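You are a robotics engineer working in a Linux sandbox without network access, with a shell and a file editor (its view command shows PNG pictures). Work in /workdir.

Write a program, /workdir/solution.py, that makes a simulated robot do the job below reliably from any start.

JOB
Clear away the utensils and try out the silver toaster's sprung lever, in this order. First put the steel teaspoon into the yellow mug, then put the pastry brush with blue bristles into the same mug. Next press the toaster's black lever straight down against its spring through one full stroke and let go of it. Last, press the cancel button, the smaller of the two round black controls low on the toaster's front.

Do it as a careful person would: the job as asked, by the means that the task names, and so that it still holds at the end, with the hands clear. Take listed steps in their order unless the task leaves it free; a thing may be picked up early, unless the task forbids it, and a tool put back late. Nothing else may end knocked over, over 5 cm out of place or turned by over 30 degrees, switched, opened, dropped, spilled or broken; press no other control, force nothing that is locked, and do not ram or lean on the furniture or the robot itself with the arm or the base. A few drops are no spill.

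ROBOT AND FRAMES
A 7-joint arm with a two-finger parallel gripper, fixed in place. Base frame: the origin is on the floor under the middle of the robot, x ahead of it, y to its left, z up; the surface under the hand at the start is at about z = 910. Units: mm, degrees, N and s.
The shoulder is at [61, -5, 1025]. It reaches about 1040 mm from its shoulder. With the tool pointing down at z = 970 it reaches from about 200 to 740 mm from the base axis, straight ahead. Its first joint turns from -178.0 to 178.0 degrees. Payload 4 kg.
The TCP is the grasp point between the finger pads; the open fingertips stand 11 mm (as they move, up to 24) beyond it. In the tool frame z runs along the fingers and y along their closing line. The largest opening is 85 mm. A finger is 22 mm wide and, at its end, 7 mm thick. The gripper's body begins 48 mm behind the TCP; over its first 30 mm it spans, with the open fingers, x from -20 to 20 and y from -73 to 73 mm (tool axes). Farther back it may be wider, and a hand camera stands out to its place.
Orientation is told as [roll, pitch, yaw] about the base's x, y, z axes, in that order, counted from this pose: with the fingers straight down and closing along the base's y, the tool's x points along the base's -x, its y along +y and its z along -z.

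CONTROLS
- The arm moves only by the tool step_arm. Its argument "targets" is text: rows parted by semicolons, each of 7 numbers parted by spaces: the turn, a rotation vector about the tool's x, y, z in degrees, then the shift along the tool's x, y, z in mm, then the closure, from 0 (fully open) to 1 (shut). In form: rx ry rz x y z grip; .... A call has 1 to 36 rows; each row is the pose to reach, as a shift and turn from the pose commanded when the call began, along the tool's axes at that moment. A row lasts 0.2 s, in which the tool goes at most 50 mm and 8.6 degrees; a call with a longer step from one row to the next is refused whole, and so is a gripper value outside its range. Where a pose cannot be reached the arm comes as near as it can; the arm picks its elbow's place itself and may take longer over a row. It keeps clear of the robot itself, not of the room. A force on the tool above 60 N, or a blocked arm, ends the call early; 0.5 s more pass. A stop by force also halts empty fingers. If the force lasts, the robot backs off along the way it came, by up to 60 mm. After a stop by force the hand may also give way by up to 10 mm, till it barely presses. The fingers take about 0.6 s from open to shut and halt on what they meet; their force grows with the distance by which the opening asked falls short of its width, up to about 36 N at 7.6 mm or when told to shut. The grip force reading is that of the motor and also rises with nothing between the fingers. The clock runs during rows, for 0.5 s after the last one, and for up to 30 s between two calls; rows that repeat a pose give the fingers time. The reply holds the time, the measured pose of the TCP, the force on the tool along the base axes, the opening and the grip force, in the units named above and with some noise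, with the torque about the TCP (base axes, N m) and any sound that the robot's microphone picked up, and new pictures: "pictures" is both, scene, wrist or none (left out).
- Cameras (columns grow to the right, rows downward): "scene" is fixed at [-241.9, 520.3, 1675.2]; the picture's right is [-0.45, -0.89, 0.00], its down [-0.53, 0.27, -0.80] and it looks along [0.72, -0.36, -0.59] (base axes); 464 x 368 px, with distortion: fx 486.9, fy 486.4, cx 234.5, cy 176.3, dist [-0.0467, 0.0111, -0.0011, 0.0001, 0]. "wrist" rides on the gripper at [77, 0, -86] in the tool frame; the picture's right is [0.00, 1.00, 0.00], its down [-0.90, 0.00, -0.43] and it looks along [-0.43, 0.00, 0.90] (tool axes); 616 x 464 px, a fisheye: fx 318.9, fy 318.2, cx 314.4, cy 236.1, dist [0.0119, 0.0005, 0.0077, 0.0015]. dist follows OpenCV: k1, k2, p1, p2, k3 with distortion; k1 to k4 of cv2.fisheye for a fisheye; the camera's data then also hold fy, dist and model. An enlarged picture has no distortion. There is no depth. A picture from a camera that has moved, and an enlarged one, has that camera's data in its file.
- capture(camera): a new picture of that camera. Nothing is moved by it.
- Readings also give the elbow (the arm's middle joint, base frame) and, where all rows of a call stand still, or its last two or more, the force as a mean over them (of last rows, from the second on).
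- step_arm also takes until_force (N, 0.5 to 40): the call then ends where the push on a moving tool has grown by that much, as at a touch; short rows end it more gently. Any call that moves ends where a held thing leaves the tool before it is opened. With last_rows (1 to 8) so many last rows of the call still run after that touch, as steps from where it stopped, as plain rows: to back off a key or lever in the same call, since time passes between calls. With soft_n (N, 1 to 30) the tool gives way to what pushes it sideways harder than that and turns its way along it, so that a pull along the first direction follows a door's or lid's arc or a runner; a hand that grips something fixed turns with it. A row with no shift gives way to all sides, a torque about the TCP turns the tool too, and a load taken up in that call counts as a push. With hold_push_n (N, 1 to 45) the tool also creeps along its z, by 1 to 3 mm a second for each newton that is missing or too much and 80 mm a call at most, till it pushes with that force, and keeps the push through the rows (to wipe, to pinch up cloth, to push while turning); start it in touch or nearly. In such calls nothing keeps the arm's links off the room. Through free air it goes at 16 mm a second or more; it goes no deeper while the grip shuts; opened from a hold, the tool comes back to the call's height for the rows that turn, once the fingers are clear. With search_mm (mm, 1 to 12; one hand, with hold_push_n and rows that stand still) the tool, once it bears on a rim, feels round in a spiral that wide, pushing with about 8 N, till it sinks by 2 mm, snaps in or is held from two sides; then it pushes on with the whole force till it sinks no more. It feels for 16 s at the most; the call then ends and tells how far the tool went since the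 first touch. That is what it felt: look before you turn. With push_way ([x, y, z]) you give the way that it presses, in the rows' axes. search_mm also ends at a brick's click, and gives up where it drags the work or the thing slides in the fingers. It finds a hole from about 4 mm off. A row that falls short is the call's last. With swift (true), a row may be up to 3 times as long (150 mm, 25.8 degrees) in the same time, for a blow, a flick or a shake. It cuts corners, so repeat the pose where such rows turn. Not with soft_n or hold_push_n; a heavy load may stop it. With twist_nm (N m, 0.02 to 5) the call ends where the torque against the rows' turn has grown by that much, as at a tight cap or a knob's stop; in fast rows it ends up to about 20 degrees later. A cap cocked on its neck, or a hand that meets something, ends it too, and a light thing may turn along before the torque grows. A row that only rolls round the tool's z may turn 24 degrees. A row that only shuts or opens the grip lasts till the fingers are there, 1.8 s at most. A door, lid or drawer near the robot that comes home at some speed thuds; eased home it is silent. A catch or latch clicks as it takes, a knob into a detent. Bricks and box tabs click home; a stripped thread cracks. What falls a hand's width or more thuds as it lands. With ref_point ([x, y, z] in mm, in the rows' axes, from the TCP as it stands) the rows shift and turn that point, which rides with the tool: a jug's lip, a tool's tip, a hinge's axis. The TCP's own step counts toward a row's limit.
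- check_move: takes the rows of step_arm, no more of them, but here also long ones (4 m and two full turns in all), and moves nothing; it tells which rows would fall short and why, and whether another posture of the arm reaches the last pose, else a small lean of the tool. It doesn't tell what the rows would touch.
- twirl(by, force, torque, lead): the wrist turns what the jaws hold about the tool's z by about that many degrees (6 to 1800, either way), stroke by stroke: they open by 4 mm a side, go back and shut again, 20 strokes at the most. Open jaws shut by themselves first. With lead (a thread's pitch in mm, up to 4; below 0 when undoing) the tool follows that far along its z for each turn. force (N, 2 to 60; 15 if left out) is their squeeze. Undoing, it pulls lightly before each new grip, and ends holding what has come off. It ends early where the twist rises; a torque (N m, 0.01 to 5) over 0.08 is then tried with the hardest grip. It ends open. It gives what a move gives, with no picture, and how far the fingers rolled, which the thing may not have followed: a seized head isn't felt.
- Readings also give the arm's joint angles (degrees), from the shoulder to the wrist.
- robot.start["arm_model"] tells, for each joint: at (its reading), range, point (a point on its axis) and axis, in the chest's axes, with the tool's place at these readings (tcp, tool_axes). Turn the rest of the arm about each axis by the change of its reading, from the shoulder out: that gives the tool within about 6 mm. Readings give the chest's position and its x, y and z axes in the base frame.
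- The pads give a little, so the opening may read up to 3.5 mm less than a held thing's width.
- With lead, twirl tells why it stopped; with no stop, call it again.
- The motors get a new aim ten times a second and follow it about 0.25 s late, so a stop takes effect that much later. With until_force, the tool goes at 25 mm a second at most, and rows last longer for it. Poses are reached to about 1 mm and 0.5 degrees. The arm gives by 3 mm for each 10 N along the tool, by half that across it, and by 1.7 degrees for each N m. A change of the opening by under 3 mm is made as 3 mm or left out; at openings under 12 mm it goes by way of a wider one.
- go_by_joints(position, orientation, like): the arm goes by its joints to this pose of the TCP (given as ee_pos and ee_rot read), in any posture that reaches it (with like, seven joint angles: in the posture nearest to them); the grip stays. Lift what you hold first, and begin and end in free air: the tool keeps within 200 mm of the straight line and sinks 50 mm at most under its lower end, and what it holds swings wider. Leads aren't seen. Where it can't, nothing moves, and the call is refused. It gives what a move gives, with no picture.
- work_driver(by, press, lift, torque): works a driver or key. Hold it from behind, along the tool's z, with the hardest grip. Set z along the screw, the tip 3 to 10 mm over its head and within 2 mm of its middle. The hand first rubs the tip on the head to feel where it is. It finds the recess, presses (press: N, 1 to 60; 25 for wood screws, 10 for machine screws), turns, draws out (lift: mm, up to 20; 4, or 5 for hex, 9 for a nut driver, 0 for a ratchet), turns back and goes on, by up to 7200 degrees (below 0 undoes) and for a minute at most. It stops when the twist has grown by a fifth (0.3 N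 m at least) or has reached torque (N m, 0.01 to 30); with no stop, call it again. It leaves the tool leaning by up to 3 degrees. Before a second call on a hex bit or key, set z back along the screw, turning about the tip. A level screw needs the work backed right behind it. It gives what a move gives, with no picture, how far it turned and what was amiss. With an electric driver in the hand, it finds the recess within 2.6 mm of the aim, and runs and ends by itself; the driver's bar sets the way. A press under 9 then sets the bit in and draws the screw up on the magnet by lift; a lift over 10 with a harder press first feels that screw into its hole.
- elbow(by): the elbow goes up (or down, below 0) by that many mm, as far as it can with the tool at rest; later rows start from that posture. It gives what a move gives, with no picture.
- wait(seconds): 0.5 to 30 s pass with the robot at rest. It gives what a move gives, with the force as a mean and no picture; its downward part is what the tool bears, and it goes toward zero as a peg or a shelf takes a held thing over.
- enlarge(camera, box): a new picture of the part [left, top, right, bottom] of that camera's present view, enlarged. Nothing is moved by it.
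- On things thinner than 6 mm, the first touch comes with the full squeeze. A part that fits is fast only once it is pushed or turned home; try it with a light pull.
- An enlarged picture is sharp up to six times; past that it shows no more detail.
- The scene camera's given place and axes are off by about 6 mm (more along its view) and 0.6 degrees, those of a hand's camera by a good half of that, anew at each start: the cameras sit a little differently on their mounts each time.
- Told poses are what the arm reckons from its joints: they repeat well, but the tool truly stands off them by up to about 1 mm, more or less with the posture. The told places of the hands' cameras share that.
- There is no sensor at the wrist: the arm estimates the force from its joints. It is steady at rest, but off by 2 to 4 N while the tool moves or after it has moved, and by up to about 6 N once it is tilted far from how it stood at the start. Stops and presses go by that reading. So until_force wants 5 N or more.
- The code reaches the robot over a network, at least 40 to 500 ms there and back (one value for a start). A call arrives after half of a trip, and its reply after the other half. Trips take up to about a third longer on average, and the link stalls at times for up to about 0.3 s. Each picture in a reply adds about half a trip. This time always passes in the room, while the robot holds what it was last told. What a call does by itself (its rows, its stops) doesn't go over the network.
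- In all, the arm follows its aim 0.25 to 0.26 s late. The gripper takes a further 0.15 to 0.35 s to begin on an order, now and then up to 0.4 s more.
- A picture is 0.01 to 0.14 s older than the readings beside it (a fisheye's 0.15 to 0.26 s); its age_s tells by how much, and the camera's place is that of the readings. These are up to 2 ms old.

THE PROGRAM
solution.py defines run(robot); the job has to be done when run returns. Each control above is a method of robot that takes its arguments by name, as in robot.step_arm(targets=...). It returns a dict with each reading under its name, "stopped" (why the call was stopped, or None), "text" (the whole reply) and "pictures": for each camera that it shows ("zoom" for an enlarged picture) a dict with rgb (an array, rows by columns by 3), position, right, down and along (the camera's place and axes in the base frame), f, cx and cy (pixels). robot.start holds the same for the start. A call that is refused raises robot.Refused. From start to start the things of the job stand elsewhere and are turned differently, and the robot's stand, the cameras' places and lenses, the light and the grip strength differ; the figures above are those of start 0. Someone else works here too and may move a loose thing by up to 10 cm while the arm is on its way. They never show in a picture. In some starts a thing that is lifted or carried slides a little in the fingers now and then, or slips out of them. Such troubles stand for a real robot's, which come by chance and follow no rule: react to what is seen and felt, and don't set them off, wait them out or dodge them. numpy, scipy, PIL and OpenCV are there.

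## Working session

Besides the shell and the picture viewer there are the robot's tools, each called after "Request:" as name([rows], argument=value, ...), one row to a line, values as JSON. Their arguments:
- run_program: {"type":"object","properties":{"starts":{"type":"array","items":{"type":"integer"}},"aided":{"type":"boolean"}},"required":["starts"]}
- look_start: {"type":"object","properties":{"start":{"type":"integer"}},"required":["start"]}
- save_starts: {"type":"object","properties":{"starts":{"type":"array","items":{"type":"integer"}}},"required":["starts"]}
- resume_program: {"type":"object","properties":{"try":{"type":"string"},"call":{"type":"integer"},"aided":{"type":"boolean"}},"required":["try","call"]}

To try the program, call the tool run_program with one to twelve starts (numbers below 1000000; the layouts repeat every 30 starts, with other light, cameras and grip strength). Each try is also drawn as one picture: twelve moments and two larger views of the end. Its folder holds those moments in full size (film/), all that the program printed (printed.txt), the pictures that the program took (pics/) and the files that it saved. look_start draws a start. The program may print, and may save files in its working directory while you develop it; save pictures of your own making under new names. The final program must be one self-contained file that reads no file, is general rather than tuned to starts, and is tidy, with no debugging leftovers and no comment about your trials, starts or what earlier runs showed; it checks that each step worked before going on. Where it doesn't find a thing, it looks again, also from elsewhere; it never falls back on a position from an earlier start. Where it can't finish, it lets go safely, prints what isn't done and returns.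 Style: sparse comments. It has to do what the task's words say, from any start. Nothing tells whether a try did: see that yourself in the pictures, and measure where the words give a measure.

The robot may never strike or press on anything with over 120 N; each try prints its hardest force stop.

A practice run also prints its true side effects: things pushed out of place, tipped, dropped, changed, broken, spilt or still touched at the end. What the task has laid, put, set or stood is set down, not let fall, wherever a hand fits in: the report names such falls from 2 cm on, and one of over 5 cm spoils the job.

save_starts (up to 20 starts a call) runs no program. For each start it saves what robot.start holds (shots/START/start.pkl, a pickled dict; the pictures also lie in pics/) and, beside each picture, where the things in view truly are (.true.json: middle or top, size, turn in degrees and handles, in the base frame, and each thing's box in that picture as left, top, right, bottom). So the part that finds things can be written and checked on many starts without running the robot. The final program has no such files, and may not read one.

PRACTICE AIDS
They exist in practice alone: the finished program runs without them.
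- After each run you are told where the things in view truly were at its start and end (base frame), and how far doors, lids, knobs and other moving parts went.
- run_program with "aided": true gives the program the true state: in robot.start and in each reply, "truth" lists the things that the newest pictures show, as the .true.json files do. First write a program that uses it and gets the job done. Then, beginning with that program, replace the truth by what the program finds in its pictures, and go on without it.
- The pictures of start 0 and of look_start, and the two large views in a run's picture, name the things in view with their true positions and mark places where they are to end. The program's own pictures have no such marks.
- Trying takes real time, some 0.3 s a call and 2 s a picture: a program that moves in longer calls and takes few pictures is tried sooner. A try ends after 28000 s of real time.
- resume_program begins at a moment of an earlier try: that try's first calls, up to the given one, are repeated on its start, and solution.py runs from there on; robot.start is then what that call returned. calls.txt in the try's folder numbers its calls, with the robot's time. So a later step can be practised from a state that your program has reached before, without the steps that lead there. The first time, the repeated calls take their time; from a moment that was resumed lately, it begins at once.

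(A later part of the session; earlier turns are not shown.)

```bash
cd /workdir; cat dev/p3_plans.py
```

```text
# ---------------------------------------------------------------- ways to do each step

DRAG = 75.0


@dataclass(frozen=True)
class Grip:
    """How a lying utensil is taken: `offset` puts the hand beside it, `flipped` the camera over its handle."""
    item: Utensil
    hold: float
    tilt: float
    offset: float = 0.0
    flipped: bool = False

    @property
    def suits_mug(self):
        return not self.flipped and self.item.reaches_floor(self.hold - 9, self.tilt - 3)

    @property
    def opening(self):
        return self.item.width(self.hold) + 24 + 1.4 * abs(self.offset)

    @property
    def lie(self):
        """The gripped utensil in the tool frame."""
        slope = np.radians(self.tilt)
        across = -np.clip(self.tilt / 5, -5, 5)
        depth = (self.item.handle_height - (11 - abs(across)) * abs(np.sin(slope))) / np.cos(slope)
        axis = np.array([np.cos(slope), 0.0, np.sin(slope)]) * (-1 if self.flipped else 1)
        return Lie(np.array([across, 0.0, FINGERTIP - depth]) + self.hold * axis, axis)

    def pose(self, lie):
        """The pose in which the fingertips would just touch a surface under the utensil."""
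        heading, slope = (bearing(lie.axis) + 180, -lie.slope) if self.flipped else (bearing(lie.axis), lie.slope)
        target = lie.back(self.hold) + self.offset * level(heading + 90)
        return pose_with(self.lie.back(self.hold), target, heading, self.tilt + slope)

    def room(self, world, lie):
        """Clearance of the hand on its last way down to the utensil."""
        pose, ignore = self.pose(lie), (self.item.name, "counter", "mouth")
        line = subdivide([shifted(pose, 100 * UP), pose], 5)
        support = ("toaster",) * bool(lie.back(self.hold)[2] > world.counter + TOASTER_HEIGHT)
        return min(world.clearance(line, hand_spheres(self.opening), ignore[:1 if lie.leaning else 2]).min(),
                   world.clearance(line, finger_spheres(self.opening), ignore + support).min() + 2)


def grasp_plans(world, item, failed=()):
    lie, plans = world.lying[item], []
    tilts, offsets = (25, 17, 33, 9, 2, -12, -25, -38, -48), (0, -7, 7, -13, 13)
    for (order, hold), tilt, offset, flipped in product(enumerate(item.holds), tilts, offsets, (False, True)):
        grip = Grip(item, hold, tilt, offset, flipped)
        cost = 0.4 * order + abs(offset) / 14 + 1.5 * failed.count(grip)
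        cost += abs(tilt - 25) / 14 if grip.suits_mug else 5 + abs(abs(tilt) - 20) / 30 + flipped / 2
        plans.append(Plan([], cost, grip))
    plans.sort(key=lambda plan: plan.cost)
    clear = []
    for plan in plans:
        pose = plan.choice.pose(lie)
        if -62 < pose[4] < 50:
            plan.poses = [shifted(pose, 90 * UP), pose]
            plan.cost += tightness(plan.choice.room(world, lie), 24)
            if plan.cost < PROHIBITIVE:
                clear.append(plan)
        if sum(not other.choice.suits_mug for other in clear) >= 80:
            break
    return clear


def leading_point(axes, way):
    """The part of the shut fingertips that is foremost along a way, and how far it reaches."""
    corners = np.array([[x, y, FINGERTIP] for x in (-11.0, 11.0) for y in (-6.5, 6.5)])
    reach = corners @ axes.T @ way
    weights = np.exp((reach - reach.max()) / 1.5)
    return weights @ corners / weights.sum(), reach.max()


def drag_plans(world, item, failed=()):
    """Ways to draw a utensil that no grip fits into the open, with the shut fingertips pressed on it."""
    lie, plans, ignore = world.lying[item], [], (item.name, "counter")
    outline = np.array([lie.back(d) for d in np.linspace(0, item.length, 8)])
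    spots = (item.length / 2, item.head_length / 2, item.length - 25)
    for way in range(0, 360, 20):
        slide = DRAG * level(way)
        gaps = [world.distance(outline + part * slide, ignore).min() for part in (0, 0.2, 0.6, 1)]
        if min(gaps) < min(gaps[0] - 2, 15) or world.inside_counter(outline + slide).min() < 30:
            continue
        for (order, spot), swivel, tilt in product(enumerate(spots), (0, -40, 40, -75, 75), (-16, -26, -38)):
            tip = leading_point(tool_axes([0, 0, 0, way + swivel, tilt, 0]), -UP)[0]
            touch = pose_with(tip, lie.back(spot) + 0.4 * item.section(spot)[0] * level(way), way + swivel, tilt)
            poses = [shifted(touch, 70 * UP + slide / 3), shifted(touch, 20 * UP), touch, shifted(touch, slide)]
            line = subdivide(poses, 3)
            gap = min(world.clearance(line, hand_spheres(0), ignore).min(),
                      world.clearance(line, finger_spheres(0), ignore).min() + 3)
            cost = 0.3 * order + abs(swivel) / 90 + tightness(gap, 16) + 4 * max(1 - gaps[-1] / 100, 0)
            plans.append(Plan(poses, cost + 1.5 * failed.count(spot), spot))
    return plans


def set_down_plans(world, held, near):
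    """Free places on the counter, best where the usual grip will fit afterwards."""
    item, plans = held.item, []
    usual, grip = Grip(item, item.holds[0], 25), replace(held.grip, offset=0.0)
    for distance, way, heading in product((0, 60, 120, 200), range(0, 360, 45), range(0, 360, 30)):
        middle = np.r_[near[:2], world.counter + item.handle_height] + distance * level(way)
        lie = Lie(middle + item.length / 2 * level(heading), level(heading))
        outline = np.array([lie.back(d) for d in np.linspace(0, item.length, 6)])
        room = min(world.distance(outline, ("counter",)).min(), world.inside_counter(outline).min())
        if room < 35 or (distance == 0 and way):
            continue
        pose = grip.pose(lie)
        cost = distance / 150 + abs(wrap(heading - bearing(middle))) / 90 + tightness(room, 90)
        cost += tightness(grip.room(world, lie), 30) + tightness(usual.room(world, lie), 40)
        plans.append(Plan([shifted(pose, 45 * UP), pose], cost, lie))
    return plans


def mug_poses(world, held, heading, view_tilt, side):
    """Beside the mug with a view of it, turning, over its mouth, in its mouth, on its floor, and drawn back."""
    foot, out, tip = world.mug_foot(), level(heading), held.lie.tip
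    pitch = np.degrees(np.arctan2(held.lie.axis[0], held.lie.axis[2]))
    lean = np.clip(pitch - 52, 15, 22)
    extra = 45 if world.in_mug else 0
    ahead = 14 if held.item is BRUSH else 0.6 * lean + 1
    depth = tip[2] + 45 + extra
    in_view = np.array([CAMERA[0] - 0.3 * (depth - CAMERA[2]), side * (60 + extra / 3), depth]) - view_tilt * np.array([0.8, 0, 0.6])
    view = pose_with(in_view, foot + MUG_HEIGHT * UP, heading, view_tilt)
    over = foot + (MUG_HEIGHT + 30 + extra) * UP + 0.6 * ahead * out
    tilt = lean - pitch
    turning = pose_with(tip, (view[:3] + tool_axes(view) @ tip + over) / 2, heading, (view_tilt + tilt - 6) / 2)
    entry = pose_with(tip, over, heading, tilt - 6)
    mouth = pose_with(tip, foot + (MUG_HEIGHT - 15) * UP + 0.7 * ahead * out, heading, tilt - 6)
    floor = pose_with(tip, foot + MUG_FLOOR * UP + ahead * out, heading, tilt)
    return [view, turning, entry, mouth, floor, shifted(floor, 15 * UP - 60 * tool_axes(floor)[:, 2])]


def mug_plans(world, held, failed=()):
    plans, hand = [], hand_spheres(held.grip.opening)
    for heading, view_tilt, side in product(range(0, 360, 10), (0, -25), (-1, 1)):
        poses = mug_poses(world, held, heading, view_tilt, side)
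        line = subdivide(poses, 3)
        gap = min(world.clearance(line, hand, (SPOON.name,)).min(), world.clearance(line[:6], held.spheres()).min() + 8)
        middles = line[:6, :3] + tool_axes(line[:6]) @ held.lie.back(held.item.length / 2)
        cost = tightness(gap, 28) - view_tilt / 40 + 1.5 * np.clip(1 - world.inside_counter(middles) / 110, 0, 2).mean()
        cost += sum(abs(wrap(heading - other)) < 45 for other in failed)
        for lie in world.in_mug.values():
            cost += 1.5 * (1 - unit(lie.axis[:2]) @ level(heading)[:2])
        plans.append(Plan(poses, cost, (heading, view_tilt, side)))
    return plans


def facing_toaster(world, swivel, tilt):
    return world.toaster[2] + swivel + (180 if tilt < 0 else 0)


def lever_poses(world, swivel, tilt):
    """Over the knob, on it, and at the end of its stroke."""
    heading, inward = facing_toaster(world, swivel, tilt), level(world.toaster[2])
    axes, middle = tool_axes([0, 0, 0, heading, tilt, 0]), FINGERTIP * UP
    ahead = leading_point(axes, inward)[1] - axes @ middle @ inward
    above = KNOB + [0, 0, KNOB_HALF[2]]
    above[0] = -TOASTER_HALF[0] - 7.5 - ahead
    top = pose_with(middle, world.from_toaster(above), heading, tilt)
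    return [shifted(top, 35 * UP), top, shifted(top, -LEVER_STROKE * UP)]


def lever_plans(world):
    plans = []
    for swivel, tilt in product((0, -20, 20, -40, 40, -55, 55), (-15, -22, -30, -38, 45, 52)):
        poses = lever_poses(world, swivel, tilt)
        gap = world.clearance(subdivide(poses, 3), hand_spheres(0), ("knob",)).min()
        cost = abs(swivel) / 30 + (abs(tilt) - 15) / 15 + tightness(gap, 16)
        plans.append(Plan(poses, cost, (swivel, tilt)))
    return plans


def button_poses(world, swivel, tilt):
    """Well before the button, close to it, and with it pressed home."""
    heading, inward = facing_toaster(world, swivel, tilt), level(world.toaster[2])
    axes = tool_axes([0, 0, 0, heading, tilt, 0])
    touching = pose_with(leading_point(axes, inward)[0], world.from_toaster(BUTTON), heading, tilt)
    return [shifted(touching, -25 * inward - 30 * axes[:, 2]), shifted(touching, -10 * inward),
            shifted(touching, 2 * inward)]


def button_plans(world):
    plans = []
    for swivel, tilt in product((0, -15, 15, -30, -45, -60), (-32, -40, -48, -56, -64, 48, 56, 64, 72)):
        poses = button_poses(world, swivel, tilt)
        line = subdivide(poses, 3)
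        gap = min(world.clearance(line, hand_spheres(0)).min(),
                  world.clearance(line, finger_spheres(0), ("toaster",)).min())
        cost = abs(swivel) / 30 + abs(abs(tilt) - 56) / 15 + tightness(gap, 18)
        plans.append(Plan(poses, cost, (swivel, tilt)))
    return plans


def view_plans(world, target, distance):
    """Poses from which the hand camera looks down on the target."""
    plans, facing = [], bearing(target)
    for swivel, tilt, farther in product(range(-120, 121, 30), (10, 25, 40), (0, 60, 130)):
        point = CAMERA + (distance + farther) * np.array([-0.25, 0.0, 0.97])
        pose = pose_with(point, target, facing + swivel, tilt)
        gap = world.clearance(pose, hand_spheres(MAX_OPENING))
        cost = abs(swivel) / 90 + abs(tilt - 18) / 20 + farther / 70 + tightness(gap, 60)
        plans.append(Plan([pose, pose], cost))
    return plans


def front_view_plans(world):
    """Poses from which the hand camera sees the toaster's front and top."""
    plans, target = [], world.from_toaster(KNOB - 45 * UP)
    for swivel, tilt, distance in product((0, -25, 25, -50), (45, 55, 65, -15, -28), (250, 310)):
        point = CAMERA + distance * np.array([-0.17, 0.0, 0.985])
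        pose = pose_with(point, target, facing_toaster(world, swivel, tilt), tilt)
        gap = world.clearance(pose, hand_spheres(0))
        cost = abs(swivel) / 40 + abs(abs(tilt - 10) - 40) / 25 + (distance - 250) / 100 + tightness(gap, 50)
        plans.append(Plan([pose, pose], cost))
    return plans


def lookouts(shoulder, counter):
    """Poses high over the counter from which all of it can be seen."""
    far = [(azimuth, 500, 340, 22) for azimuth in (-55, -20, 15, 48)]
    near = [(azimuth, 380, 315, 4) for azimuth in (48, 15, -20, -55)]
    return [np.r_[(shoulder + radius * level(azimuth))[:2], counter + height, azimuth, tilt, 0.0]
            for azimuth, radius, height, tilt in far + near]
```

```bash
cd /workdir; sed -n 318,392p dev/p1_core.py; cat dev/s3_items.py
```

```text
            foot = self.mug_foot()
            radius = np.linalg.norm(points[..., :2] - self.mug, axis=-1)
            wall = np.maximum(radius - MUG_RADIUS, MUG_BORE - radius if "mouth" in ignore else -np.inf)
            gaps.append(rounded_edge(wall, points[..., 2] - foot[2] - MUG_HEIGHT))
            handle = (points - foot) @ yaw_matrix(self.mug_handle)
            gaps.append(box_distance(handle - [56, 0, 52], (22, 9, 36), 8.0))
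            for item, lie in self.in_mug.items():
                if item.name not in ignore:
                    gaps.append(segment_distance(points - foot, lie.tip, lie.back(item.length)) - 12.0)
        for item, lie in self.lying.items():
            if item.name not in ignore:
                gaps.append(segment_distance(points, lie.tip, lie.back(item.length)) - 10.0)
        return np.min(gaps, 0)

    def hides(self, eye, points):
        """Whether the mug or the toaster stands between the eye and the points."""
        def way_up(height):
            below = np.maximum(self.counter + height - points[..., 2:], 0)
            return (eye - points) * below / np.maximum(eye[2] - points[..., 2:], below + 1e-6) + 1e-9

        start, way = points[..., :2] - self.mug, way_up(MUG_HEIGHT)[..., :2]
        part = np.clip(-(start * way).sum(-1) / (way * way).sum(-1), 0, 1)[..., None]
        first, nearest, last = (np.linalg.norm(start + share * way, axis=-1) for share in (0, part, 1))
        by_mug = (nearest < MUG_RADIUS) & (np.maximum(first, last) > MUG_BORE) & (points[..., 2] < self.counter + MUG_HEIGHT)
        start, way = self.to_toaster(points), way_up(TOASTER_HEIGHT - 4) @ yaw_matrix(self.toaster[2])
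        near, far = ((sign * np.sign(way[..., :2]) * (TOASTER_HALF - 5) - start[..., :2]) / way[..., :2] for sign in (-1, 1))
        return by_mug | (near.max(-1).clip(0) < far.min(-1).clip(None, 1)) & (start[..., 2] < TOASTER_HEIGHT - 4)

    def clearance(self, poses, spheres, ignore=()):
        poses = np.asarray(poses, float)
        points = poses[..., None, :3] + spheres[:, :3] @ np.swapaxes(tool_axes(poses), -1, -2)
        return (self.distance(points, ignore) - spheres[:, 3]).min(-1)


# ---------------------------------------------------------------- the arm

def measured_axes(reading):
    return Rotation.from_euler("xyz", reading["ee_rot"], degrees=True).as_matrix() * [-1, 1, -1]


class Kinematics:
    """Predicts, for many tool paths at once, how the joints would follow them."""

    def __init__(self, start):
        model = start["arm_model"]
        chest = np.array(start["chest axes"], float)
        self.zero = np.array(model["at"], float)
        self.limit = np.array(model["range"], float)
        self.points = np.array(model["point"]) @ chest + start["chest position"]
        self.axes = unit(np.array(model["axis"]) @ chest)
        self.cross = np.array([np.cross(np.eye(3), axis) for axis in self.axes])
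        self.tcp = np.array(model["tcp"]) @ chest + start["chest position"]
        self.tool = Rotation.from_matrix((np.array(model["tool_axes"]) @ chest).T).as_matrix()

    def forward(self, joints):
        angle = np.radians(joints - self.zero)[..., None, None]
        turns = np.eye(3) + np.sin(angle) * self.cross + (1 - np.cos(angle)) * (self.cross @ self.cross)
        turn, shift = np.tile(np.eye(3), (len(joints), 1, 1)), np.zeros((len(joints), 3))
        points, axes = [], []
        for i in range(7):
            points.append(turn @ self.points[i] + shift)
            axes.append(turn @ self.axes[i])
            turn = turn @ turns[:, i]
            shift = points[-1] - turn @ self.points[i]
        return turn @ self.tcp + shift, turn @ self.tool, np.stack(points, 1), np.stack(axes, 1)

    def room(self, joints):
        return np.minimum(joints - self.limit[:, 0], self.limit[:, 1] - joints)

    def track(self, joints, paths, rounds=3):
        """Joint angles and the remaining miss (mm) at every pose of every path."""
        joints = np.broadcast_to(joints, (len(paths), 7)).astype(float)
        wanted = tool_axes(paths)
        history, misses = [], []
        for t in range(paths.shape[1]):


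# ---------------------------------------------------------------- finding the utensils

FLAT = (12, 12, 0, 7, 0, 0)
ON_EDGE = (0, 0, 9, 0, 3.5, 90)


def lie_axes(angles):
    """A utensil's axis, its way across and its way up, for rows of heading, slope and roll."""
    return Rotation.from_euler("ZYX", angles * [1, -1, 1], degrees=True).as_matrix()


def share(evidence):
    return np.nansum(evidence, -1) / (0.7 * np.isfinite(evidence).sum(-1) + 0.3 * evidence.shape[-1])


class Shape:
    """A utensil's outline, and how well it shows in pictures; lies come as rows of tips and of axes."""

    def __init__(self, item):
        self.item, head = item, item.head_length
        ends = [station[0] for station in item.profile[:3] + item.profile[-3:]]
        stations = np.unique(np.r_[ends, np.linspace(6, head - 2, 9), np.linspace(head + 4, item.length - 10, 14)])
        stations, self.side = np.r_[stations, stations[::-1]], np.repeat([1, -1], len(stations))
        self.stations, self.head = stations, stations < head
        self.half_width, self.height = item.section(stations)
        self.underside = item.thickness / 2 + item.hollow * self.half_width * self.head
        front, cheeks = stations < 10, (stations >= 10) & (stations < 0.75 * head)
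        self.parts = [front, self.head & ~front & ~cheeks]
        self.parts += [part & (self.side == sign) for part in (cheeks, ~self.head) for sign in (1, -1)]
        butt = stations > (head + item.length) / 2
        self.thirds = [self.head, ~self.head & ~butt, butt]

    def outline(self, view, tips, axes):
        """The points at which rays from the eye graze the oval cross-sections."""
        eye = (view.eye - tips)[:, None] @ axes
        across, up = self.side * (eye[..., 2] - self.height), -self.side * eye[..., 1]
        bulge = np.where(up > 0, self.item.thickness / 2, self.underside)
        reach = np.hypot(across * self.half_width, up * bulge) + 1e-9
        local = np.broadcast_arrays(-self.stations, across * self.half_width ** 2 / reach, self.height + up * bulge ** 2 / reach)
        return tips[:, None] + np.stack(local, -1) @ np.swapaxes(axes, 1, 2)

    def evidence(self, view, points):
        """For every outline point of every lie, up to about 1; NaN where it is hidden."""
        pixels = view.project(points)
        out = unit((np.roll(pixels, -1, 1) - np.roll(pixels, 1, 1))[..., ::-1] * [1, -1] + 1e-9)
        out *= np.sign(((pixels - pixels.mean(1, keepdims=True)) * out).sum((1, 2)))[:, None, None]
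        if self.item is SPOON:
            # Polished steel has no colour of its own: it shows by edges that run along its outline.
            grain, margin = sample(view.grain, pixels), 1.5 / view.pixel_size(points[:, :1, None])
            edge = grain[..., 0] * (out[..., 0] ** 2 - out[..., 1] ** 2) + 2 * grain[..., 1] * out[..., 0] * out[..., 1]
            return 0.7 * edge + 0.4 * (sample(view.busy, pixels - margin * out) - sample(view.busy, pixels + (margin + 4) * out))
        colours = np.dstack([view.blue, view.wood])
        steps = np.mean([sample(colours, pixels - r * out) - sample(colours, pixels + r * out) for r in (1.5, 4)], 0)
        return np.where(self.head, steps[..., 0], steps[..., 1])

    def likeness(self, view, tips, axes):
        """High only where all parts of the outline show."""
        evidence = self.evidence(view, self.outline(view, tips, axes))
        parts = np.sort([share(evidence[:, part]) for part in self.parts], 0)
        return 0.5 * (share(evidence) + parts[:3].mean(0))

    def seen(self, view, world, tips, axes):
        points = self.outline(view, tips, axes)
        hidden = world.hides(view.eye, points) | (view.pixel_size(tips[:, None]) > 1.9)
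        return np.where(hidden, np.nan, self.evidence(view, points))

    def visible_likeness(self, view, world, tips, axes):
        return share(self.seen(view, world, tips, axes))

    def agreement(self, views, world, tips, axes):
        """High only where no picture and no third of the utensil speaks against a lie."""
        evidence = np.array([self.seen(view, world, tips, axes) for view in views])
        shown, evidence = np.isfinite(evidence), np.nan_to_num(evidence)
        overall = evidence.sum((0, 2)) / (0.7 * shown.sum((0, 2)) + 0.6 * len(self.stations))
        each = np.where(shown.mean(2) > 0.3, evidence.sum(2) / (shown.sum(2) + 3), overall)
        thirds = [evidence[..., third].sum((0, 2)) / (shown[..., third].sum((0, 2)) + 4) for third in self.thirds]
        return (overall + each.min(0) + np.min(thirds, 0)) / 3


def landmarks(view, world):
    """The pixels of the kettle, of an empty mug's edges, and of black things too long to be part of a spoon."""
    around = ndimage.grey_closing(view.brightness, 15)
    black = view.brightness < np.maximum(0.55 * around, 0.25)
    _, labels, boxes, centres = cv2.connectedComponentsWithStats(np.uint8(black))
    ranges = (view.eye[2] - world.counter) / np.maximum(-view.rays(np.nan_to_num(centres))[:, 2], 0.3)
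    long = np.hypot(boxes[:, 2], boxes[:, 3]) * ranges / view.focal[0] > 115
    covered = np.uint8(long[labels] & (labels > 0) | ndimage.binary_opening(view.yellow > 0.9, iterations=3))
    foot = world.mug_foot()
    view.paint(covered, disc(foot + MUG_HEIGHT * UP, MUG_BORE), 0)
    for radius, height in ((MUG_RADIUS - 1, MUG_HEIGHT), (MUG_BORE, MUG_HEIGHT), (MUG_BORE - 3, MUG_FLOOR)):
        cv2.polylines(covered, [np.int32(view.project(disc(foot + height * UP, radius)).round())], True, 1)
    if world.kettle is not None:
        view.paint(covered, cylinder(np.r_[world.kettle, world.counter], KETTLE_RADIUS - 8, KETTLE_HEIGHT), 1)
    return covered


def clutter(view, world):
    """The landmarks with all of the toaster and the mug."""
    covered = landmarks(view, world)
    corners = product(*[(-half, half) for half in TOASTER_HALF - 30])
    shell = np.vstack([cylinder(np.r_[corner, 0], 32, TOASTER_HEIGHT - 8) for corner in corners])
    for part in (shell, box((-145, -44, 25), (-130, 38, 50)), KNOB + box(-KNOB_HALF, KNOB_HALF)):
        view.paint(covered, world.from_toaster(part), 1)
    view.paint(covered, cylinder(world.mug_foot(), MUG_RADIUS, MUG_HEIGHT), 1)
    return covered


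def stencils(item, step):
    """For each heading, kernels that compare the head's two halves and the handle with what surrounds them."""
    patch = floor_grid(step, 0.0, (0, 0), [step * ((item.length / 2 + 24) // step)] * 2)
    for heading in np.arange(0.0, 360, 7.5):
        ahead, aside = np.moveaxis(patch @ yaw_matrix(heading), 2, 0)[:2]
        distance = item.length / 2 - ahead
        beyond = rounded_edge(np.abs(aside) - item.section(distance)[0], np.abs(ahead) - item.length / 2)
        head, inside, around = distance < item.head_length, beyond < 2.5, (beyond > 9) & (beyond < 20)
        parts = [(head & (aside > 5), head), (head & (aside < -5), head), (~head, ~head)]
        yield heading, [(inside & part) / (inside & part).sum() - (around & zone) / (around & zone).sum() for part, zone in parts]


def rough_lies(item, view, world, height, near):
    """Middles and headings at which one picture suggests the utensil, lying level at a height over the counter."""
    step = 4.0
    centre, half = (view.eye, 480.0) if near is None else (near, 240.0)
    if height:
        centre, half = (world.toaster, 260.0) if height == TOASTER_HEIGHT else (world.mug, 180.0)
    grid = floor_grid(step, world.counter + height + item.handle_height, centre[:2], (half, half))
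    names = ("busy",) * 3 if item is SPOON else ("blue", "blue", "wood")
    maps = [np.nan_to_num(view.read(name, grid)) * (world.inside_counter(grid) > 10 - height) for name in names]
    possible = view.pixel_size(grid) < 1.75
    if height == TOASTER_HEIGHT:
        possible &= box_distance(world.to_toaster(grid)[..., :2], TOASTER_HALF) < 10
    elif height:
        possible &= np.linalg.norm(grid[..., :2] - world.mug, axis=-1) < 65
    headings, matches = [], []
    for heading, kernels in stencils(item, step):
        parts = [cv2.filter2D(image, -1, kernel) for image, kernel in zip(maps, kernels)]
        headings.append(heading)
        matches.append(0.3 * np.mean(parts, 0) + 0.7 * np.min(parts, 0))
    best, match = np.argmax(matches, 0), np.max(matches, 0) * possible
    return [(match[cell], np.r_[grid[cell], headings[best[cell]], 0, 0]) for cell in peaks(match, 3, 9)]


def likely_lines(item, views, world, near):
    """Middles and directions of straight streaks, in the space round a place, on which the pictures agree."""
    step, corner = 5.0, np.r_[near[:2] - 190, world.counter + 4]
    grid = corner + step * np.moveaxis(np.indices((77, 77, 60)), 0, -1)
    values = []
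    for view in views:
        image = view.busy if item is SPOON else np.fmax(view.wood, view.blue)
        values.append(np.where(world.hides(view.eye, grid), np.nan, sample(image, view.project(grid))))
    solid = np.nan_to_num(np.fmin.reduce(values)) * (np.isfinite(values).sum(0) > 2) * (world.inside_counter(grid) > 15)
    cells, span, found = np.argwhere(solid > 0.45), int(item.length / step), []
    if len(cells) < 10:
        return found
    pairs = np.random.default_rng(0).choice(cells, (20000, 2))
    apart = np.linalg.norm(pairs[:, 1] - pairs[:, 0], axis=1) / span
    pairs = pairs[(apart > 0.3) & (apart < 1)][:3000]
    ways = unit(pairs[:, 1] - pairs[:, 0])
    lines = pairs.mean(1)[:, None] + np.arange(-span, span + 1)[:, None] * ways[:, None]
    along = ndimage.map_coordinates(solid, np.moveaxis(lines, 2, 0), order=1)
    streaks = ndimage.uniform_filter1d(along, span, mode="constant")
    for i in np.argsort(-streaks.max(1)):
        middle = corner + step * lines[i, streaks[i].argmax()]
        if all(np.linalg.norm(middle - m) + 80 * np.linalg.norm(np.cross(ways[i], w)) > 30 for m, w in found):
            found.append((middle, ways[i]))
        if len(found) == 3:
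            break
    return found


def fit_lie(measure, item, guess, spread, leaning=False):
    """The lie near a guess (middle, heading, slope, roll) that a measure rates best, and that rating."""
    def frames(values):
        axes = lie_axes(values[:, 3:])
        return values[:, :3] + item.length / 2 * axes[:, :, 0], axes

    effort = (3000, 40, 30) if leaning else (1500, 30, 20)
    values, quality = fit(lambda values: measure(*frames(values)), guess, np.maximum(spread, 1e-3), *effort)
    tips, axes = frames(values[None])
    return quality, Lie(tips[0], axes[0, :, 0], values[5], leaning)


def fit_standing(measure, item, world, head_down):
    """The best lie with one end on the mug's floor and the other out of its mouth, and its rating."""
    def frames(values):
        ends = values[:, 1:2] * level(values[:, 0] + values[:, 2]) + MUG_FLOOR * UP
        up = unit(values[:, 3:4] * level(values[:, 0]) + MUG_HEIGHT * UP - ends)
        tips, way = (ends, -up) if head_down else (ends + item.length * up, up)
        return world.mug_foot() + tips, lie_axes(np.column_stack([bearing(way.T), slope_of(way.T), values[:, 4]]))

    guess, spread = (0, 16, 180, 25, 0), (190, 16, 110, 10, 180)
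    values, quality = fit(lambda values: measure(*frames(values)), guess, spread, 8000, 50, 30)
    tips, axes = frames(values[None])
    return quality, Lie(tips[0], axes[0, :, 0], values[4], True)


def doubt(item, lie, decoys):
    return 0.15 * sum(lie.moved_from(decoy, item.length) < 30 for decoy in decoys)


def find_lying(item, views, world, expected=None, decoys=(), least=0.45):
    """Where one of the pictures shows the utensil on the counter or the toaster, or None."""
    shape, guesses, fits = Shape(item), [], []
    near = None if expected is None else expected.back(item.length / 2)
    if expected is not None and expected.leaning:
        measure = partial(shape.visible_likeness, views[0], world)
        quality, lie = fit_lie(measure, item, expected.values(item), (7, 7, 2, 5, 2, 30), True)
        return lie if quality > 0.3 else None
    if item is SPOON:
        views = [view.without(clutter(view, world)) for view in views]
    for view, height in product(views, (0.0, TOASTER_HEIGHT) if item is BRUSH else (0.0,)):
        guesses += [(match, guess, view) for match, guess in rough_lies(item, view, world, height, near)]
    for match, guess, view in sorted(guesses, key=lambda guess: -guess[0])[:3 + len(views)]:
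        measure = partial(shape.likeness, view)
        options = [(*fit_lie(measure, item, guess, FLAT), match)]
        if item is BRUSH and guess[2] < world.counter + TOASTER_HEIGHT:
            quality, lie = fit_lie(measure, item, guess + ON_EDGE, (16, 16, 0, 7, 0, 40))
            options.append((quality - 0.08, lie, max(match, quality - 0.15)))
        fits += [(0.65 * quality + 0.35 * match - doubt(item, lie, decoys), lie) for quality, lie, match in options]
    quality, lie = max(fits, key=lambda found: found[0], default=(0.0, None))
    if quality < least and expected is not None:
        # Where it is expected, the part of it that shows is enough.
        quality, lie = fit_lie(partial(shape.visible_likeness, views[0], world), item, expected.values(item), FLAT)
    return lie if quality >= least else None


def find_anyhow(item, views, world, decoys, near=None):
    """The lie on which the pictures agree best, and how well; round a place `near`, any attitude is tried."""
    shape, fits = Shape(item), []
    open_views = [view.without(landmarks(view, world)) for view in views]
    measure = partial(shape.agreement, open_views, world)
    flat = find_lying(item, views[-2:], world, decoys=decoys, least=0.25)
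    if flat is not None:
        beside = partial(shape.agreement, [view.without(clutter(view, world)) for view in views], world)
        fits.append(fit_lie(beside, item, flat.values(item), (5, 5, 4, 3, 3, 15)))
    if sum(np.isfinite(view.read("shade", world.mug_foot())) for view in views) > 1:
        for head_down in (True, False):
            quality, lie = fit_standing(measure, item, world, head_down)
            fits.append((quality + 0.1 * (head_down and item in world.in_mug), lie))
        guesses = [guess for view in open_views for guess in rough_lies(item, view, world, MUG_HEIGHT, None)]
        for (_, guess), roll in product(sorted(guesses, key=lambda guess: -guess[0])[:2], (0, 180)):
            quality, lie = fit_lie(measure, item, guess + [0, 0, 0, 0, 0, roll], (14, 14, 9, 7, 16, 40), True)
            fits.append((quality - 0.08, lie))
    if near is not None:
        for (middle, way), sign in product(likely_lines(item, open_views, world, near), (1, -1)):
            guess = np.r_[middle, bearing(sign * way), slope_of(sign * way), 0]
            quality, lie = fit_lie(measure, item, guess, (10, 10, 10, 7, 9, 180), True)
            fits.append((quality - 0.18, lie))
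    fits = [(quality - doubt(item, lie, decoys), lie) for quality, lie in fits]
    return max(fits, key=lambda found: found[0], default=(0.0, None))


def find_held(held, view):
    """How the utensil sits in the fingers now: it may have slid, swung or rolled."""
    item, lie, hold = held.item, held.lie, held.hold
    on_edge = view.opening < 1.2 * item.thickness + 1.4
    shape, heading, slope = Shape(item), bearing(lie.axis), lie.slope
    across = lie_axes(np.array([[heading, slope, 0.0]]))[0]

    def frames(values):
        axes = lie_axes(values[:, 3:] + [heading, slope, 0.0])
        return lie.back(hold) + values[:, 1:3] @ across[:, 1:].T + (hold + values[:, :1]) * axes[:, :, 0], axes

    def score(values):
        tips, axes = frames(values)
        change = ((values[:, :5] / [20, 3, 4, 8, 14]) ** 2).sum(1)
        return shape.likeness(view, view.tcp + tips @ view.tool.T, view.tool @ axes) - 0.05 * change

    fits = []
    for roll in (90, -90) if on_edge else (180,):
        values = fit(score, (0, 0, 0, 0, 0, roll), (25, 1, 1, 4 + 6 * on_edge, 28, 1 + 15 * on_edge), 3000)[0]
        fits.append(fit(score, values, (6, 2, 5, 3, 6, 15), 500, rounds=30))
    values, quality = max(fits, key=lambda found: found[1])
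    tips, axes = frames(values[None])
    return Lie(tips[0], axes[0, :, 0]) if quality > 0.36 else lie
```

```bash
cd /workdir; cat dev/s1_view.py dev/s2_room.py
```

```text
# ---------------------------------------------------------------- pictures

OUTLINE_POINTS = 40


def ramp(x, low, high):
    return np.clip((x - low) / (high - low), 0, 1)


def blur(image, sigma):
    return cv2.GaussianBlur(image, (0, 0), sigma)


def sample(image, pixels):
    """Values at the pixels; NaN outside the picture."""
    flat = np.float32(pixels).reshape(-1, 2)
    padded = np.resize(flat, (len(flat) // 1000 + 1, 1000, 2))
    values = cv2.remap(image, padded, None, cv2.INTER_LINEAR, borderValue=[np.nan] * 4)
    return values.reshape(-1, *image.shape[2:])[:len(flat)].reshape(pixels.shape[:-1] + image.shape[2:])


class View:
    """A picture of the hand camera as maps of shade and colour, which are NaN where the hand hides the room."""

    def __init__(self, reading, mount_error=(0.0, 0.0, 0.0)):
        picture = reading["pictures"]["wrist"]
        self.tcp, self.tool = np.array(reading["ee_pos"], float), measured_axes(reading)
        self.opening = reading["grip_width"]
        self.eye = picture["position"] + self.tool @ mount_error
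        self.axes = np.column_stack([picture[name] for name in ("right", "down", "along")])
        self.focal = np.array([picture["f"], picture["fy"]])
        self.centre = np.array([picture["cx"], picture["cy"]])
        self.lens = np.r_[picture["dist"][::-1], 1.0]

        rgb = np.float32(picture["rgb"])
        self.hidden = self.hand_mask(rgb.shape[:2]) | self.lens_corners(rgb)
        white = self.white(rgb[~self.hidden])
        rgb = rgb / white
        self.brightness = rgb.mean(2)
        red, green, blue = np.moveaxis(blur(np.minimum(rgb, 255 / white.max()), 0.8), 2, 0)
        warmth = (red - blue) / (red + 0.12)
        hue = (green - blue) / np.maximum(red - blue, 0.02)
        self.dark = self.masked(ramp(rgb.max(2), 0.65, 0.3))
        self.yellow = self.masked(ramp(warmth, 0.08, 0.3) * ramp(hue, 0.58, 0.7))
        self.wood = self.masked(ramp(warmth, 0.12, 0.33) * ramp(hue, 0.7, 0.58))
        self.blue = self.masked(ramp((blue - red) / (blue + 0.12), 0.1, 0.3))

        shade = np.log(self.brightness + 0.08)
        down, right = np.gradient(blur(shade, 0.7) - blur(shade, 2.5))
        xx, yy, xy = (blur(part, 0.9) for part in (right * right, down * down, right * down))
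        energy = xx + yy + 0.015 ** 2
        self.shade, self.busy = self.masked(shade), self.masked((xx + yy) / energy)
        self.grain = np.dstack([self.masked((xx - yy) / energy), self.masked(2 * xy / energy)])

    def masked(self, image):
        return np.float32(np.where(self.hidden, np.nan, image))

    @staticmethod
    def white(colours):
        """The colour of the pale surfaces that fill most of the picture."""
        brightness = colours.sum(1)
        low, high = np.percentile(brightness, [35, 90])
        pale = colours[(brightness >= low) & (brightness <= high)]
        unclipped = colours[(brightness >= 0.6 * low) & (colours.max(1) < 248)]
        tint = np.median(unclipped / (unclipped.mean(1, keepdims=True) + 1), 0)
        return np.float32(tint * np.median(pale.mean(1)) + 1)

    @staticmethod
    def lens_corners(rgb):
        labels = ndimage.label(rgb.max(2) < 14)[0]
        corners = labels[[0, 0, -1, -1], [0, -1, 0, -1]]
        return ndimage.binary_dilation(np.isin(labels, corners[corners > 0]), iterations=6)

    def hand_mask(self, shape):
        spheres = np.vstack([finger_spheres(self.opening), hand_spheres(self.opening), beads((12, -26, -59), (12, 26, -59), 15, 0.5)])
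        spheres = spheres[(spheres[:, 0] < 30) & (spheres[:, 2] > -100)]
        centres = self.tcp + spheres[:, :3] @ self.tool.T
        mask = np.zeros(shape, np.uint8)
        for (u, v), radius in zip(self.project(centres), spheres[:, 3] / self.pixel_size(centres)):
            cv2.circle(mask, (int(u), int(v)), int(1.05 * radius + 4), 1, -1)
        return mask > 0

    def without(self, covered):
        """This view with the edges in and next to some of its pixels left out."""
        view, blank = copy(self), np.float32(np.where(ndimage.maximum_filter(covered, 9), np.nan, 0))
        view.busy, view.grain = self.busy + blank, self.grain + blank[..., None]
        return view

    def paint(self, mask, body, value):
        cv2.fillPoly(mask, [np.int32(self.project(Outline(self, [body], 120).points))], value)

    def pixel_size(self, points):
        return np.linalg.norm(points - self.eye, axis=-1) / self.focal[0]

    def project(self, points):
        local = (points - self.eye) @ self.axes
        radius = np.hypot(local[..., 0], local[..., 1]) + 1e-9
        angle = np.minimum(np.arctan2(radius, local[..., 2]), 1.5)
        stretch = angle * np.polyval(self.lens, angle ** 2) / radius
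        return self.centre + self.focal * local[..., :2] * stretch[..., None]

    def rays(self, pixels):
        """Roughly where the pixels look."""
        angles = (pixels - self.centre) / self.focal
        angle = np.linalg.norm(angles, axis=-1, keepdims=True)
        return np.hstack([angles * np.sinc(angle / np.pi), np.cos(angle)]) @ self.axes.T

    def read(self, name, points):
        return sample(getattr(self, name), self.project(points))


def box(low, high):
    return np.array(list(product(*zip(low, high))), float)


def cylinder(foot, radius, height):
    return np.vstack([disc(foot, radius), disc(foot + height * UP, radius)])


def disc(centre, radius, axes=(0, 1)):
    points = np.tile(np.asarray(centre, float), (24, 1))
    points[:, axes] += radius * level(np.arange(0.0, 360, 15))[:, :2]
    return points


class Outline:
    """Points on the outlines of convex bodies, with the ways that lead out of them in a picture."""

    def __init__(self, view, bodies, count=OUTLINE_POINTS):
        self.view, points, ways, hulls = view, [], [], []
        for corners in bodies:
            rays = unit(corners - view.eye)
            frame = Rotation.align_vectors([UP], [unit(rays.mean(0))])[0].apply(rays)
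            order = cv2.convexHull(np.float32(frame[:, :2] / frame[:, 2:]), returnPoints=False)[:, 0]
            order = np.r_[order, order[0]]
            length = np.r_[0, np.cumsum(np.linalg.norm(np.diff(rays[order], axis=0), axis=1))]
            stops = (np.arange(count) + [[0.5], [0.51]]) * length[-1] / count
            here, ahead = np.stack([np.interp(stops, length, c) for c in corners[order].T], -1)
            pixels = view.project(here)
            points.append(here)
            ways.append(unit(view.project(ahead) - pixels)[:, ::-1] * [1, -1])
            hulls.append(np.float32(pixels))
            ways[-1] *= np.sign(((pixels - pixels.mean(0)) * ways[-1]).sum())
        self.points, self.ways = np.vstack(points), np.vstack(ways)
        free = [all(cv2.pointPolygonTest(hull, pixel.tolist(), False) < 0 for hull in hulls)
                for pixel in np.vstack(hulls) + 2 * self.ways]
        self.points, self.ways = self.points[free], self.ways[free]

    def contrast(self, image, points, bleed=0.0, reaches=(1.0, 2.2)):
        """How much higher the image is inside than outside when the outline lies on these points."""
        pixels = self.view.project(points) + bleed * self.ways
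        steps = [sample(image, pixels - r * self.ways) - sample(image, pixels + r * self.ways) for r in reaches]
        return np.mean(steps, 0)


def fit(score, guess, spread, sweep=300, size=30, rounds=20):
    """The best values within a spread round the guess, and their score; `score` takes many rows at once."""
    guess, spread = np.asarray(guess, float), np.asarray(spread, float)
    trials = guess + spread * np.random.default_rng(0).uniform(-1, 1, (sweep, len(guess)))
    trials[0] = guess
    scores = np.concatenate([score(part) for part in np.array_split(trials, sweep // 1000 + 1)])
    result = optimize.differential_evolution(
        lambda values: -score(values.T), np.column_stack([guess - spread, guess + spread]),
        init=trials[np.argsort(-scores)[:size]], seed=0, strategy="randtobest1bin", maxiter=rounds, tol=1e-4,
        polish=False, vectorized=True, updating="deferred")
    return result.x, -result.fun


# ---------------------------------------------------------------- finding the toaster, the counter and the mug

def find_mount_error(views):
    """How far the camera sits from its stated place, judged by where it shows the wide open fingers."""
    view, half, tip = views[0], MAX_OPENING / 2, fingertip(MAX_OPENING)
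    pads = [box((-11.0, side * half, tip - 37), (8.4, side * (half + 7.5), tip)) for side in (-1, 1)]
    outline = Outline(view, [view.tcp + pad @ view.tool.T for pad in pads], 80)
    local = (outline.points - view.tcp) @ view.tool
    free = (local[:, 2] > tip - 8) | ((local[:, 0] < 0) & (local[:, 2] > tip - 33))
    gloom = -np.log(np.mean([view.brightness for view in views], 0) + 0.08)
    error = np.zeros(3)
    for spread, reaches in ((13.0, (2, 5, 9)), (3.0, (1, 2))):
        def score(errors):
            steps = outline.contrast(gloom, outline.points - (errors @ view.tool.T)[:, None], 0, reaches)
            return np.tanh(steps[:, free]).mean(1)
        error = fit(score, error, [spread] * 3, 1000)[0]
    return error


def floor_grid(step, height, centre=(450.0, 0.0), half=(650.0, 900.0)):
    x, y = np.meshgrid(*[np.arange(c - h, c + h + 1, step) for c, h in zip(centre, half)], indexing="ij")
    return np.dstack([x, y, np.full_like(x, height)])


def overlay(views, name, points):
    """A map's mean at the points, in which near views count most; zero where none sees them."""
    values = np.array([view.read(name, points) for view in views])
    weights = np.array([view.pixel_size(points) ** -2 for view in views]) * np.isfinite(values)
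    return np.float32(np.nansum(values * weights, 0) / (weights.sum(0) + 1e-6))


def peaks(image, count, apart):
    rows, columns = np.nonzero((image == ndimage.maximum_filter(image, apart)) & (image > 0))
    order = np.argsort(-image[rows, columns])[:count]
    return list(zip(rows[order], columns[order]))


def place(points, poses, height):
    """Points of a thing for each of its poses (x, y, yaw) on a level."""
    ahead, left = level(poses[:, None, 2]), level(poses[:, None, 2] + 90)
    origin = np.column_stack([poses[:, :2], np.full(len(poses), height)])[:, None]
    return origin + points[:, :1] * ahead + points[:, 1:2] * left + points[:, 2:] * UP


def fit_outlines(views, name, bodies, pose, height, spreads):
    """Moves a thing on its level till its bodies stand out best in a map; gives its pose and how well they do."""
    gain, bleed = {"dark": (1.2, 0.0), "yellow": (4.0, 2.3)}[name]
    for spread in spreads:
        origin, turn, outlines = np.r_[pose[:2], height], yaw_matrix(pose[2]), []
        for view in views:
            parts = [origin + body @ turn.T for body in bodies((view.eye - origin) @ turn)]
            if parts and np.isfinite(view.read(name, np.vstack(parts))).any():
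                outlines.append(Outline(view, parts))
        if not outlines:
            return pose, 0.0

        def score(poses):
            steps = [outline.contrast(getattr(outline.view, name), place((outline.points - origin) @ turn, poses, height), bleed)
                     for outline in outlines]
            return np.nansum(np.tanh(gain * np.hstack(steps)), 1) / OUTLINE_POINTS
        pose, quality = fit(score, pose, spread, int(60 + 2.5 * spread[0] ** 2))
    return pose, quality


def toaster_parts(eye, lever_down=0.0):
    """The toaster's black parts that show from an eye in its frame."""
    face, parts = -TOASTER_HALF[0], []
    if eye[2] > TOASTER_HEIGHT + 25:
        parts += [box((-84, 12 * side, TOASTER_HEIGHT), (84, 44 * side, TOASTER_HEIGHT)) for side in (-1, 1)]
    if eye[0] < face + 30:
        parts.append(KNOB - lever_down * UP + box(-KNOB_HALF, KNOB_HALF))
    if eye[0] < face - 40:
        parts.append(box((face, -3.4, 72), (face, 3.4, 166)))
        for centre, radius in ((DIAL, 11.8), (BUTTON, 6.3)):
            parts.append(np.vstack([disc(centre, radius, (1, 2)), disc((face, *centre[1:]), radius, (1, 2))]))
    return parts


def find_toaster(views, world):
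    """Looks for the two slots in a bright top, and tells front from back by the controls."""
    step = 6.0
    grid = floor_grid(step, world.counter + TOASTER_HEIGHT)
    dark, patch = overlay(views, "dark", grid), floor_grid(step, 0.0, (0, 0), (144, 144))
    yaws, matches = np.arange(-90.0, 90, 6), []
    for yaw in yaws:
        x, y = np.abs(np.moveaxis(patch @ yaw_matrix(yaw), 2, 0)[:2])
        slots, rim = (x < 84) & (y > 14) & (y < 44), (x < 115) & (y < 70) & ((x > 94) | (y > 54))
        matches.append(cv2.filter2D(dark, -1, slots / slots.sum() - rim / rim.sum()))
    best = np.argmax(matches, 0)
    guesses = [np.r_[grid[cell][:2], yaws[best[cell]] + turn] for cell in peaks(np.max(matches, 0), 3, 25) for turn in (0, 180)]
    fits = [fit_outlines(views, "dark", toaster_parts, guess, world.counter, [(12, 12, 6)]) for guess in guesses]
    if fits:
        pose = max(fits, key=lambda found: found[1])[0]
        pose, quality = fit_outlines(views, "dark", toaster_parts, pose, world.counter, [(4, 4, 2)])
        if quality > 0.8:
            return np.r_[pose[:2], wrap(pose[2])]
    return None


def refine_toaster(views, world):
    """The toaster's pose and how far down its lever is, from close views of its front; None if it isn't there."""
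    fits = []
    for down in (0.0, LEVER_STROKE):
        spreads = [(10, 10, 1.0), (4, 4, 0.3)]
        pose, quality = fit_outlines(views, "dark", lambda eye: toaster_parts(eye, down), world.toaster, world.counter, spreads)
        fits.append((quality, pose, down))
    quality, pose, down = max(fits, key=lambda found: found[0])
    return (pose, down) if quality > 1.2 else None


def find_edges(views, world):
    """The counter's bounds: long lines at its height that run square to the toaster."""
    edges = {}
    for name, turn, start in (("back", 0, 150), ("left", 90, 160), ("front", 180, 170), ("right", -90, 160)):
        normal, along = level(world.toaster[2] + turn), level(world.toaster[2] + turn + 90)
        span = np.arange(-300.0, 200, 5) * np.sign(turn) if abs(turn) == 90 else np.arange(-450.0, 450, 5)
        offsets = np.arange(start, 700.0, 4)
        points = world.from_toaster(np.zeros(3)) + offsets[:, None, None] * normal - span[:, None] * along
        steps = np.abs([view.read("shade", points + 4 * normal) - view.read("shade", points - 4 * normal) for view in views])
        strength = np.ma.median(np.ma.masked_invalid(steps), 0).filled(0).clip(0, 0.06)
        profile = np.percentile(strength, 30, axis=1)
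        if profile.max() > 0.028:
            edges[name] = (normal, points[np.argmax(profile > 0.75 * profile.max()), 0] @ normal)
    return edges


def best_heading(views, name, foot, profile):
    """The side of an upright thing on which a map shows a handle of this profile (radius, height)."""
    headings, profile = np.arange(-180.0, 180, 5), np.asarray(profile, float)
    points = foot + profile[:, :1] * level(headings)[:, None] + profile[:, 1:] * UP
    return headings[ndimage.gaussian_filter1d(overlay(views, name, points).mean(1), 1.5, mode="wrap").argmax()]


def find_kettle(views, world):
    """A kettle's place and the side of its handle, by its round black lid and base; None if there is none."""
    grid = floor_grid(6.0, world.counter + KETTLE_HEIGHT - 17)
    lid = blur(overlay(views, "dark", grid), 5)
    lid *= (world.inside_counter(grid) > 60) & (box_distance(world.to_toaster(grid)[..., :2], TOASTER_HALF) > 60)
    for cell in peaks(lid * (lid > 0.55), 1, 25):
        base = [np.vstack([disc((0, 0, z), 88.0) for z in (0, 14)])]
        pose, _ = fit_outlines(views, "dark", lambda eye: base, np.r_[grid[cell][:2], 0], world.counter, [(22, 22, 1), (5, 5, 1)])
        profile = [(90, 205), (110, 205), (128, 190), (132, 160), (132, 120), (120, 85)]
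        return pose[:2], best_heading(views, "dark", np.r_[pose[:2], world.counter], profile)
    return None


def mug_body(eye):
    return [np.vstack([disc((0, 0, z), r) for r, z in ((MUG_RADIUS - 3.5, 0), (MUG_RADIUS, MUG_HEIGHT))])]


def find_mug(views, world):
    """The mug's likeliest place, the side of its handle, and how well it shows."""
    grid, near = floor_grid(6.0, world.counter + 60), world.mug
    yellow = blur(overlay(views, "yellow", grid) ** 2, 4) * (world.inside_counter(grid) > 10)
    yellow *= world.distance(grid, ("mug", SPOON.name, BRUSH.name)) > 15
    if near is not None:
        yellow *= np.linalg.norm(grid[..., :2] - near, axis=-1) < 170
    guesses = [grid[cell][:2] for cell in peaks(yellow * (yellow > 0.01), 2, 15)] + [near] * (near is not None)
    spreads = [(45, 45, 1), (5, 5, 1)]
    fits = [fit_outlines(views, "yellow", mug_body, np.r_[guess, 0], world.counter, spreads) for guess in guesses]
    pose, quality = max(fits, key=lambda found: found[1], default=(np.zeros(3), 0.0))
    profile = [(50, 78), (60, 76), (69, 66), (72, 52), (66, 36), (54, 26)]
    return pose[:2], best_heading(views, "yellow", np.r_[pose[:2], world.counter], profile), quality
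```

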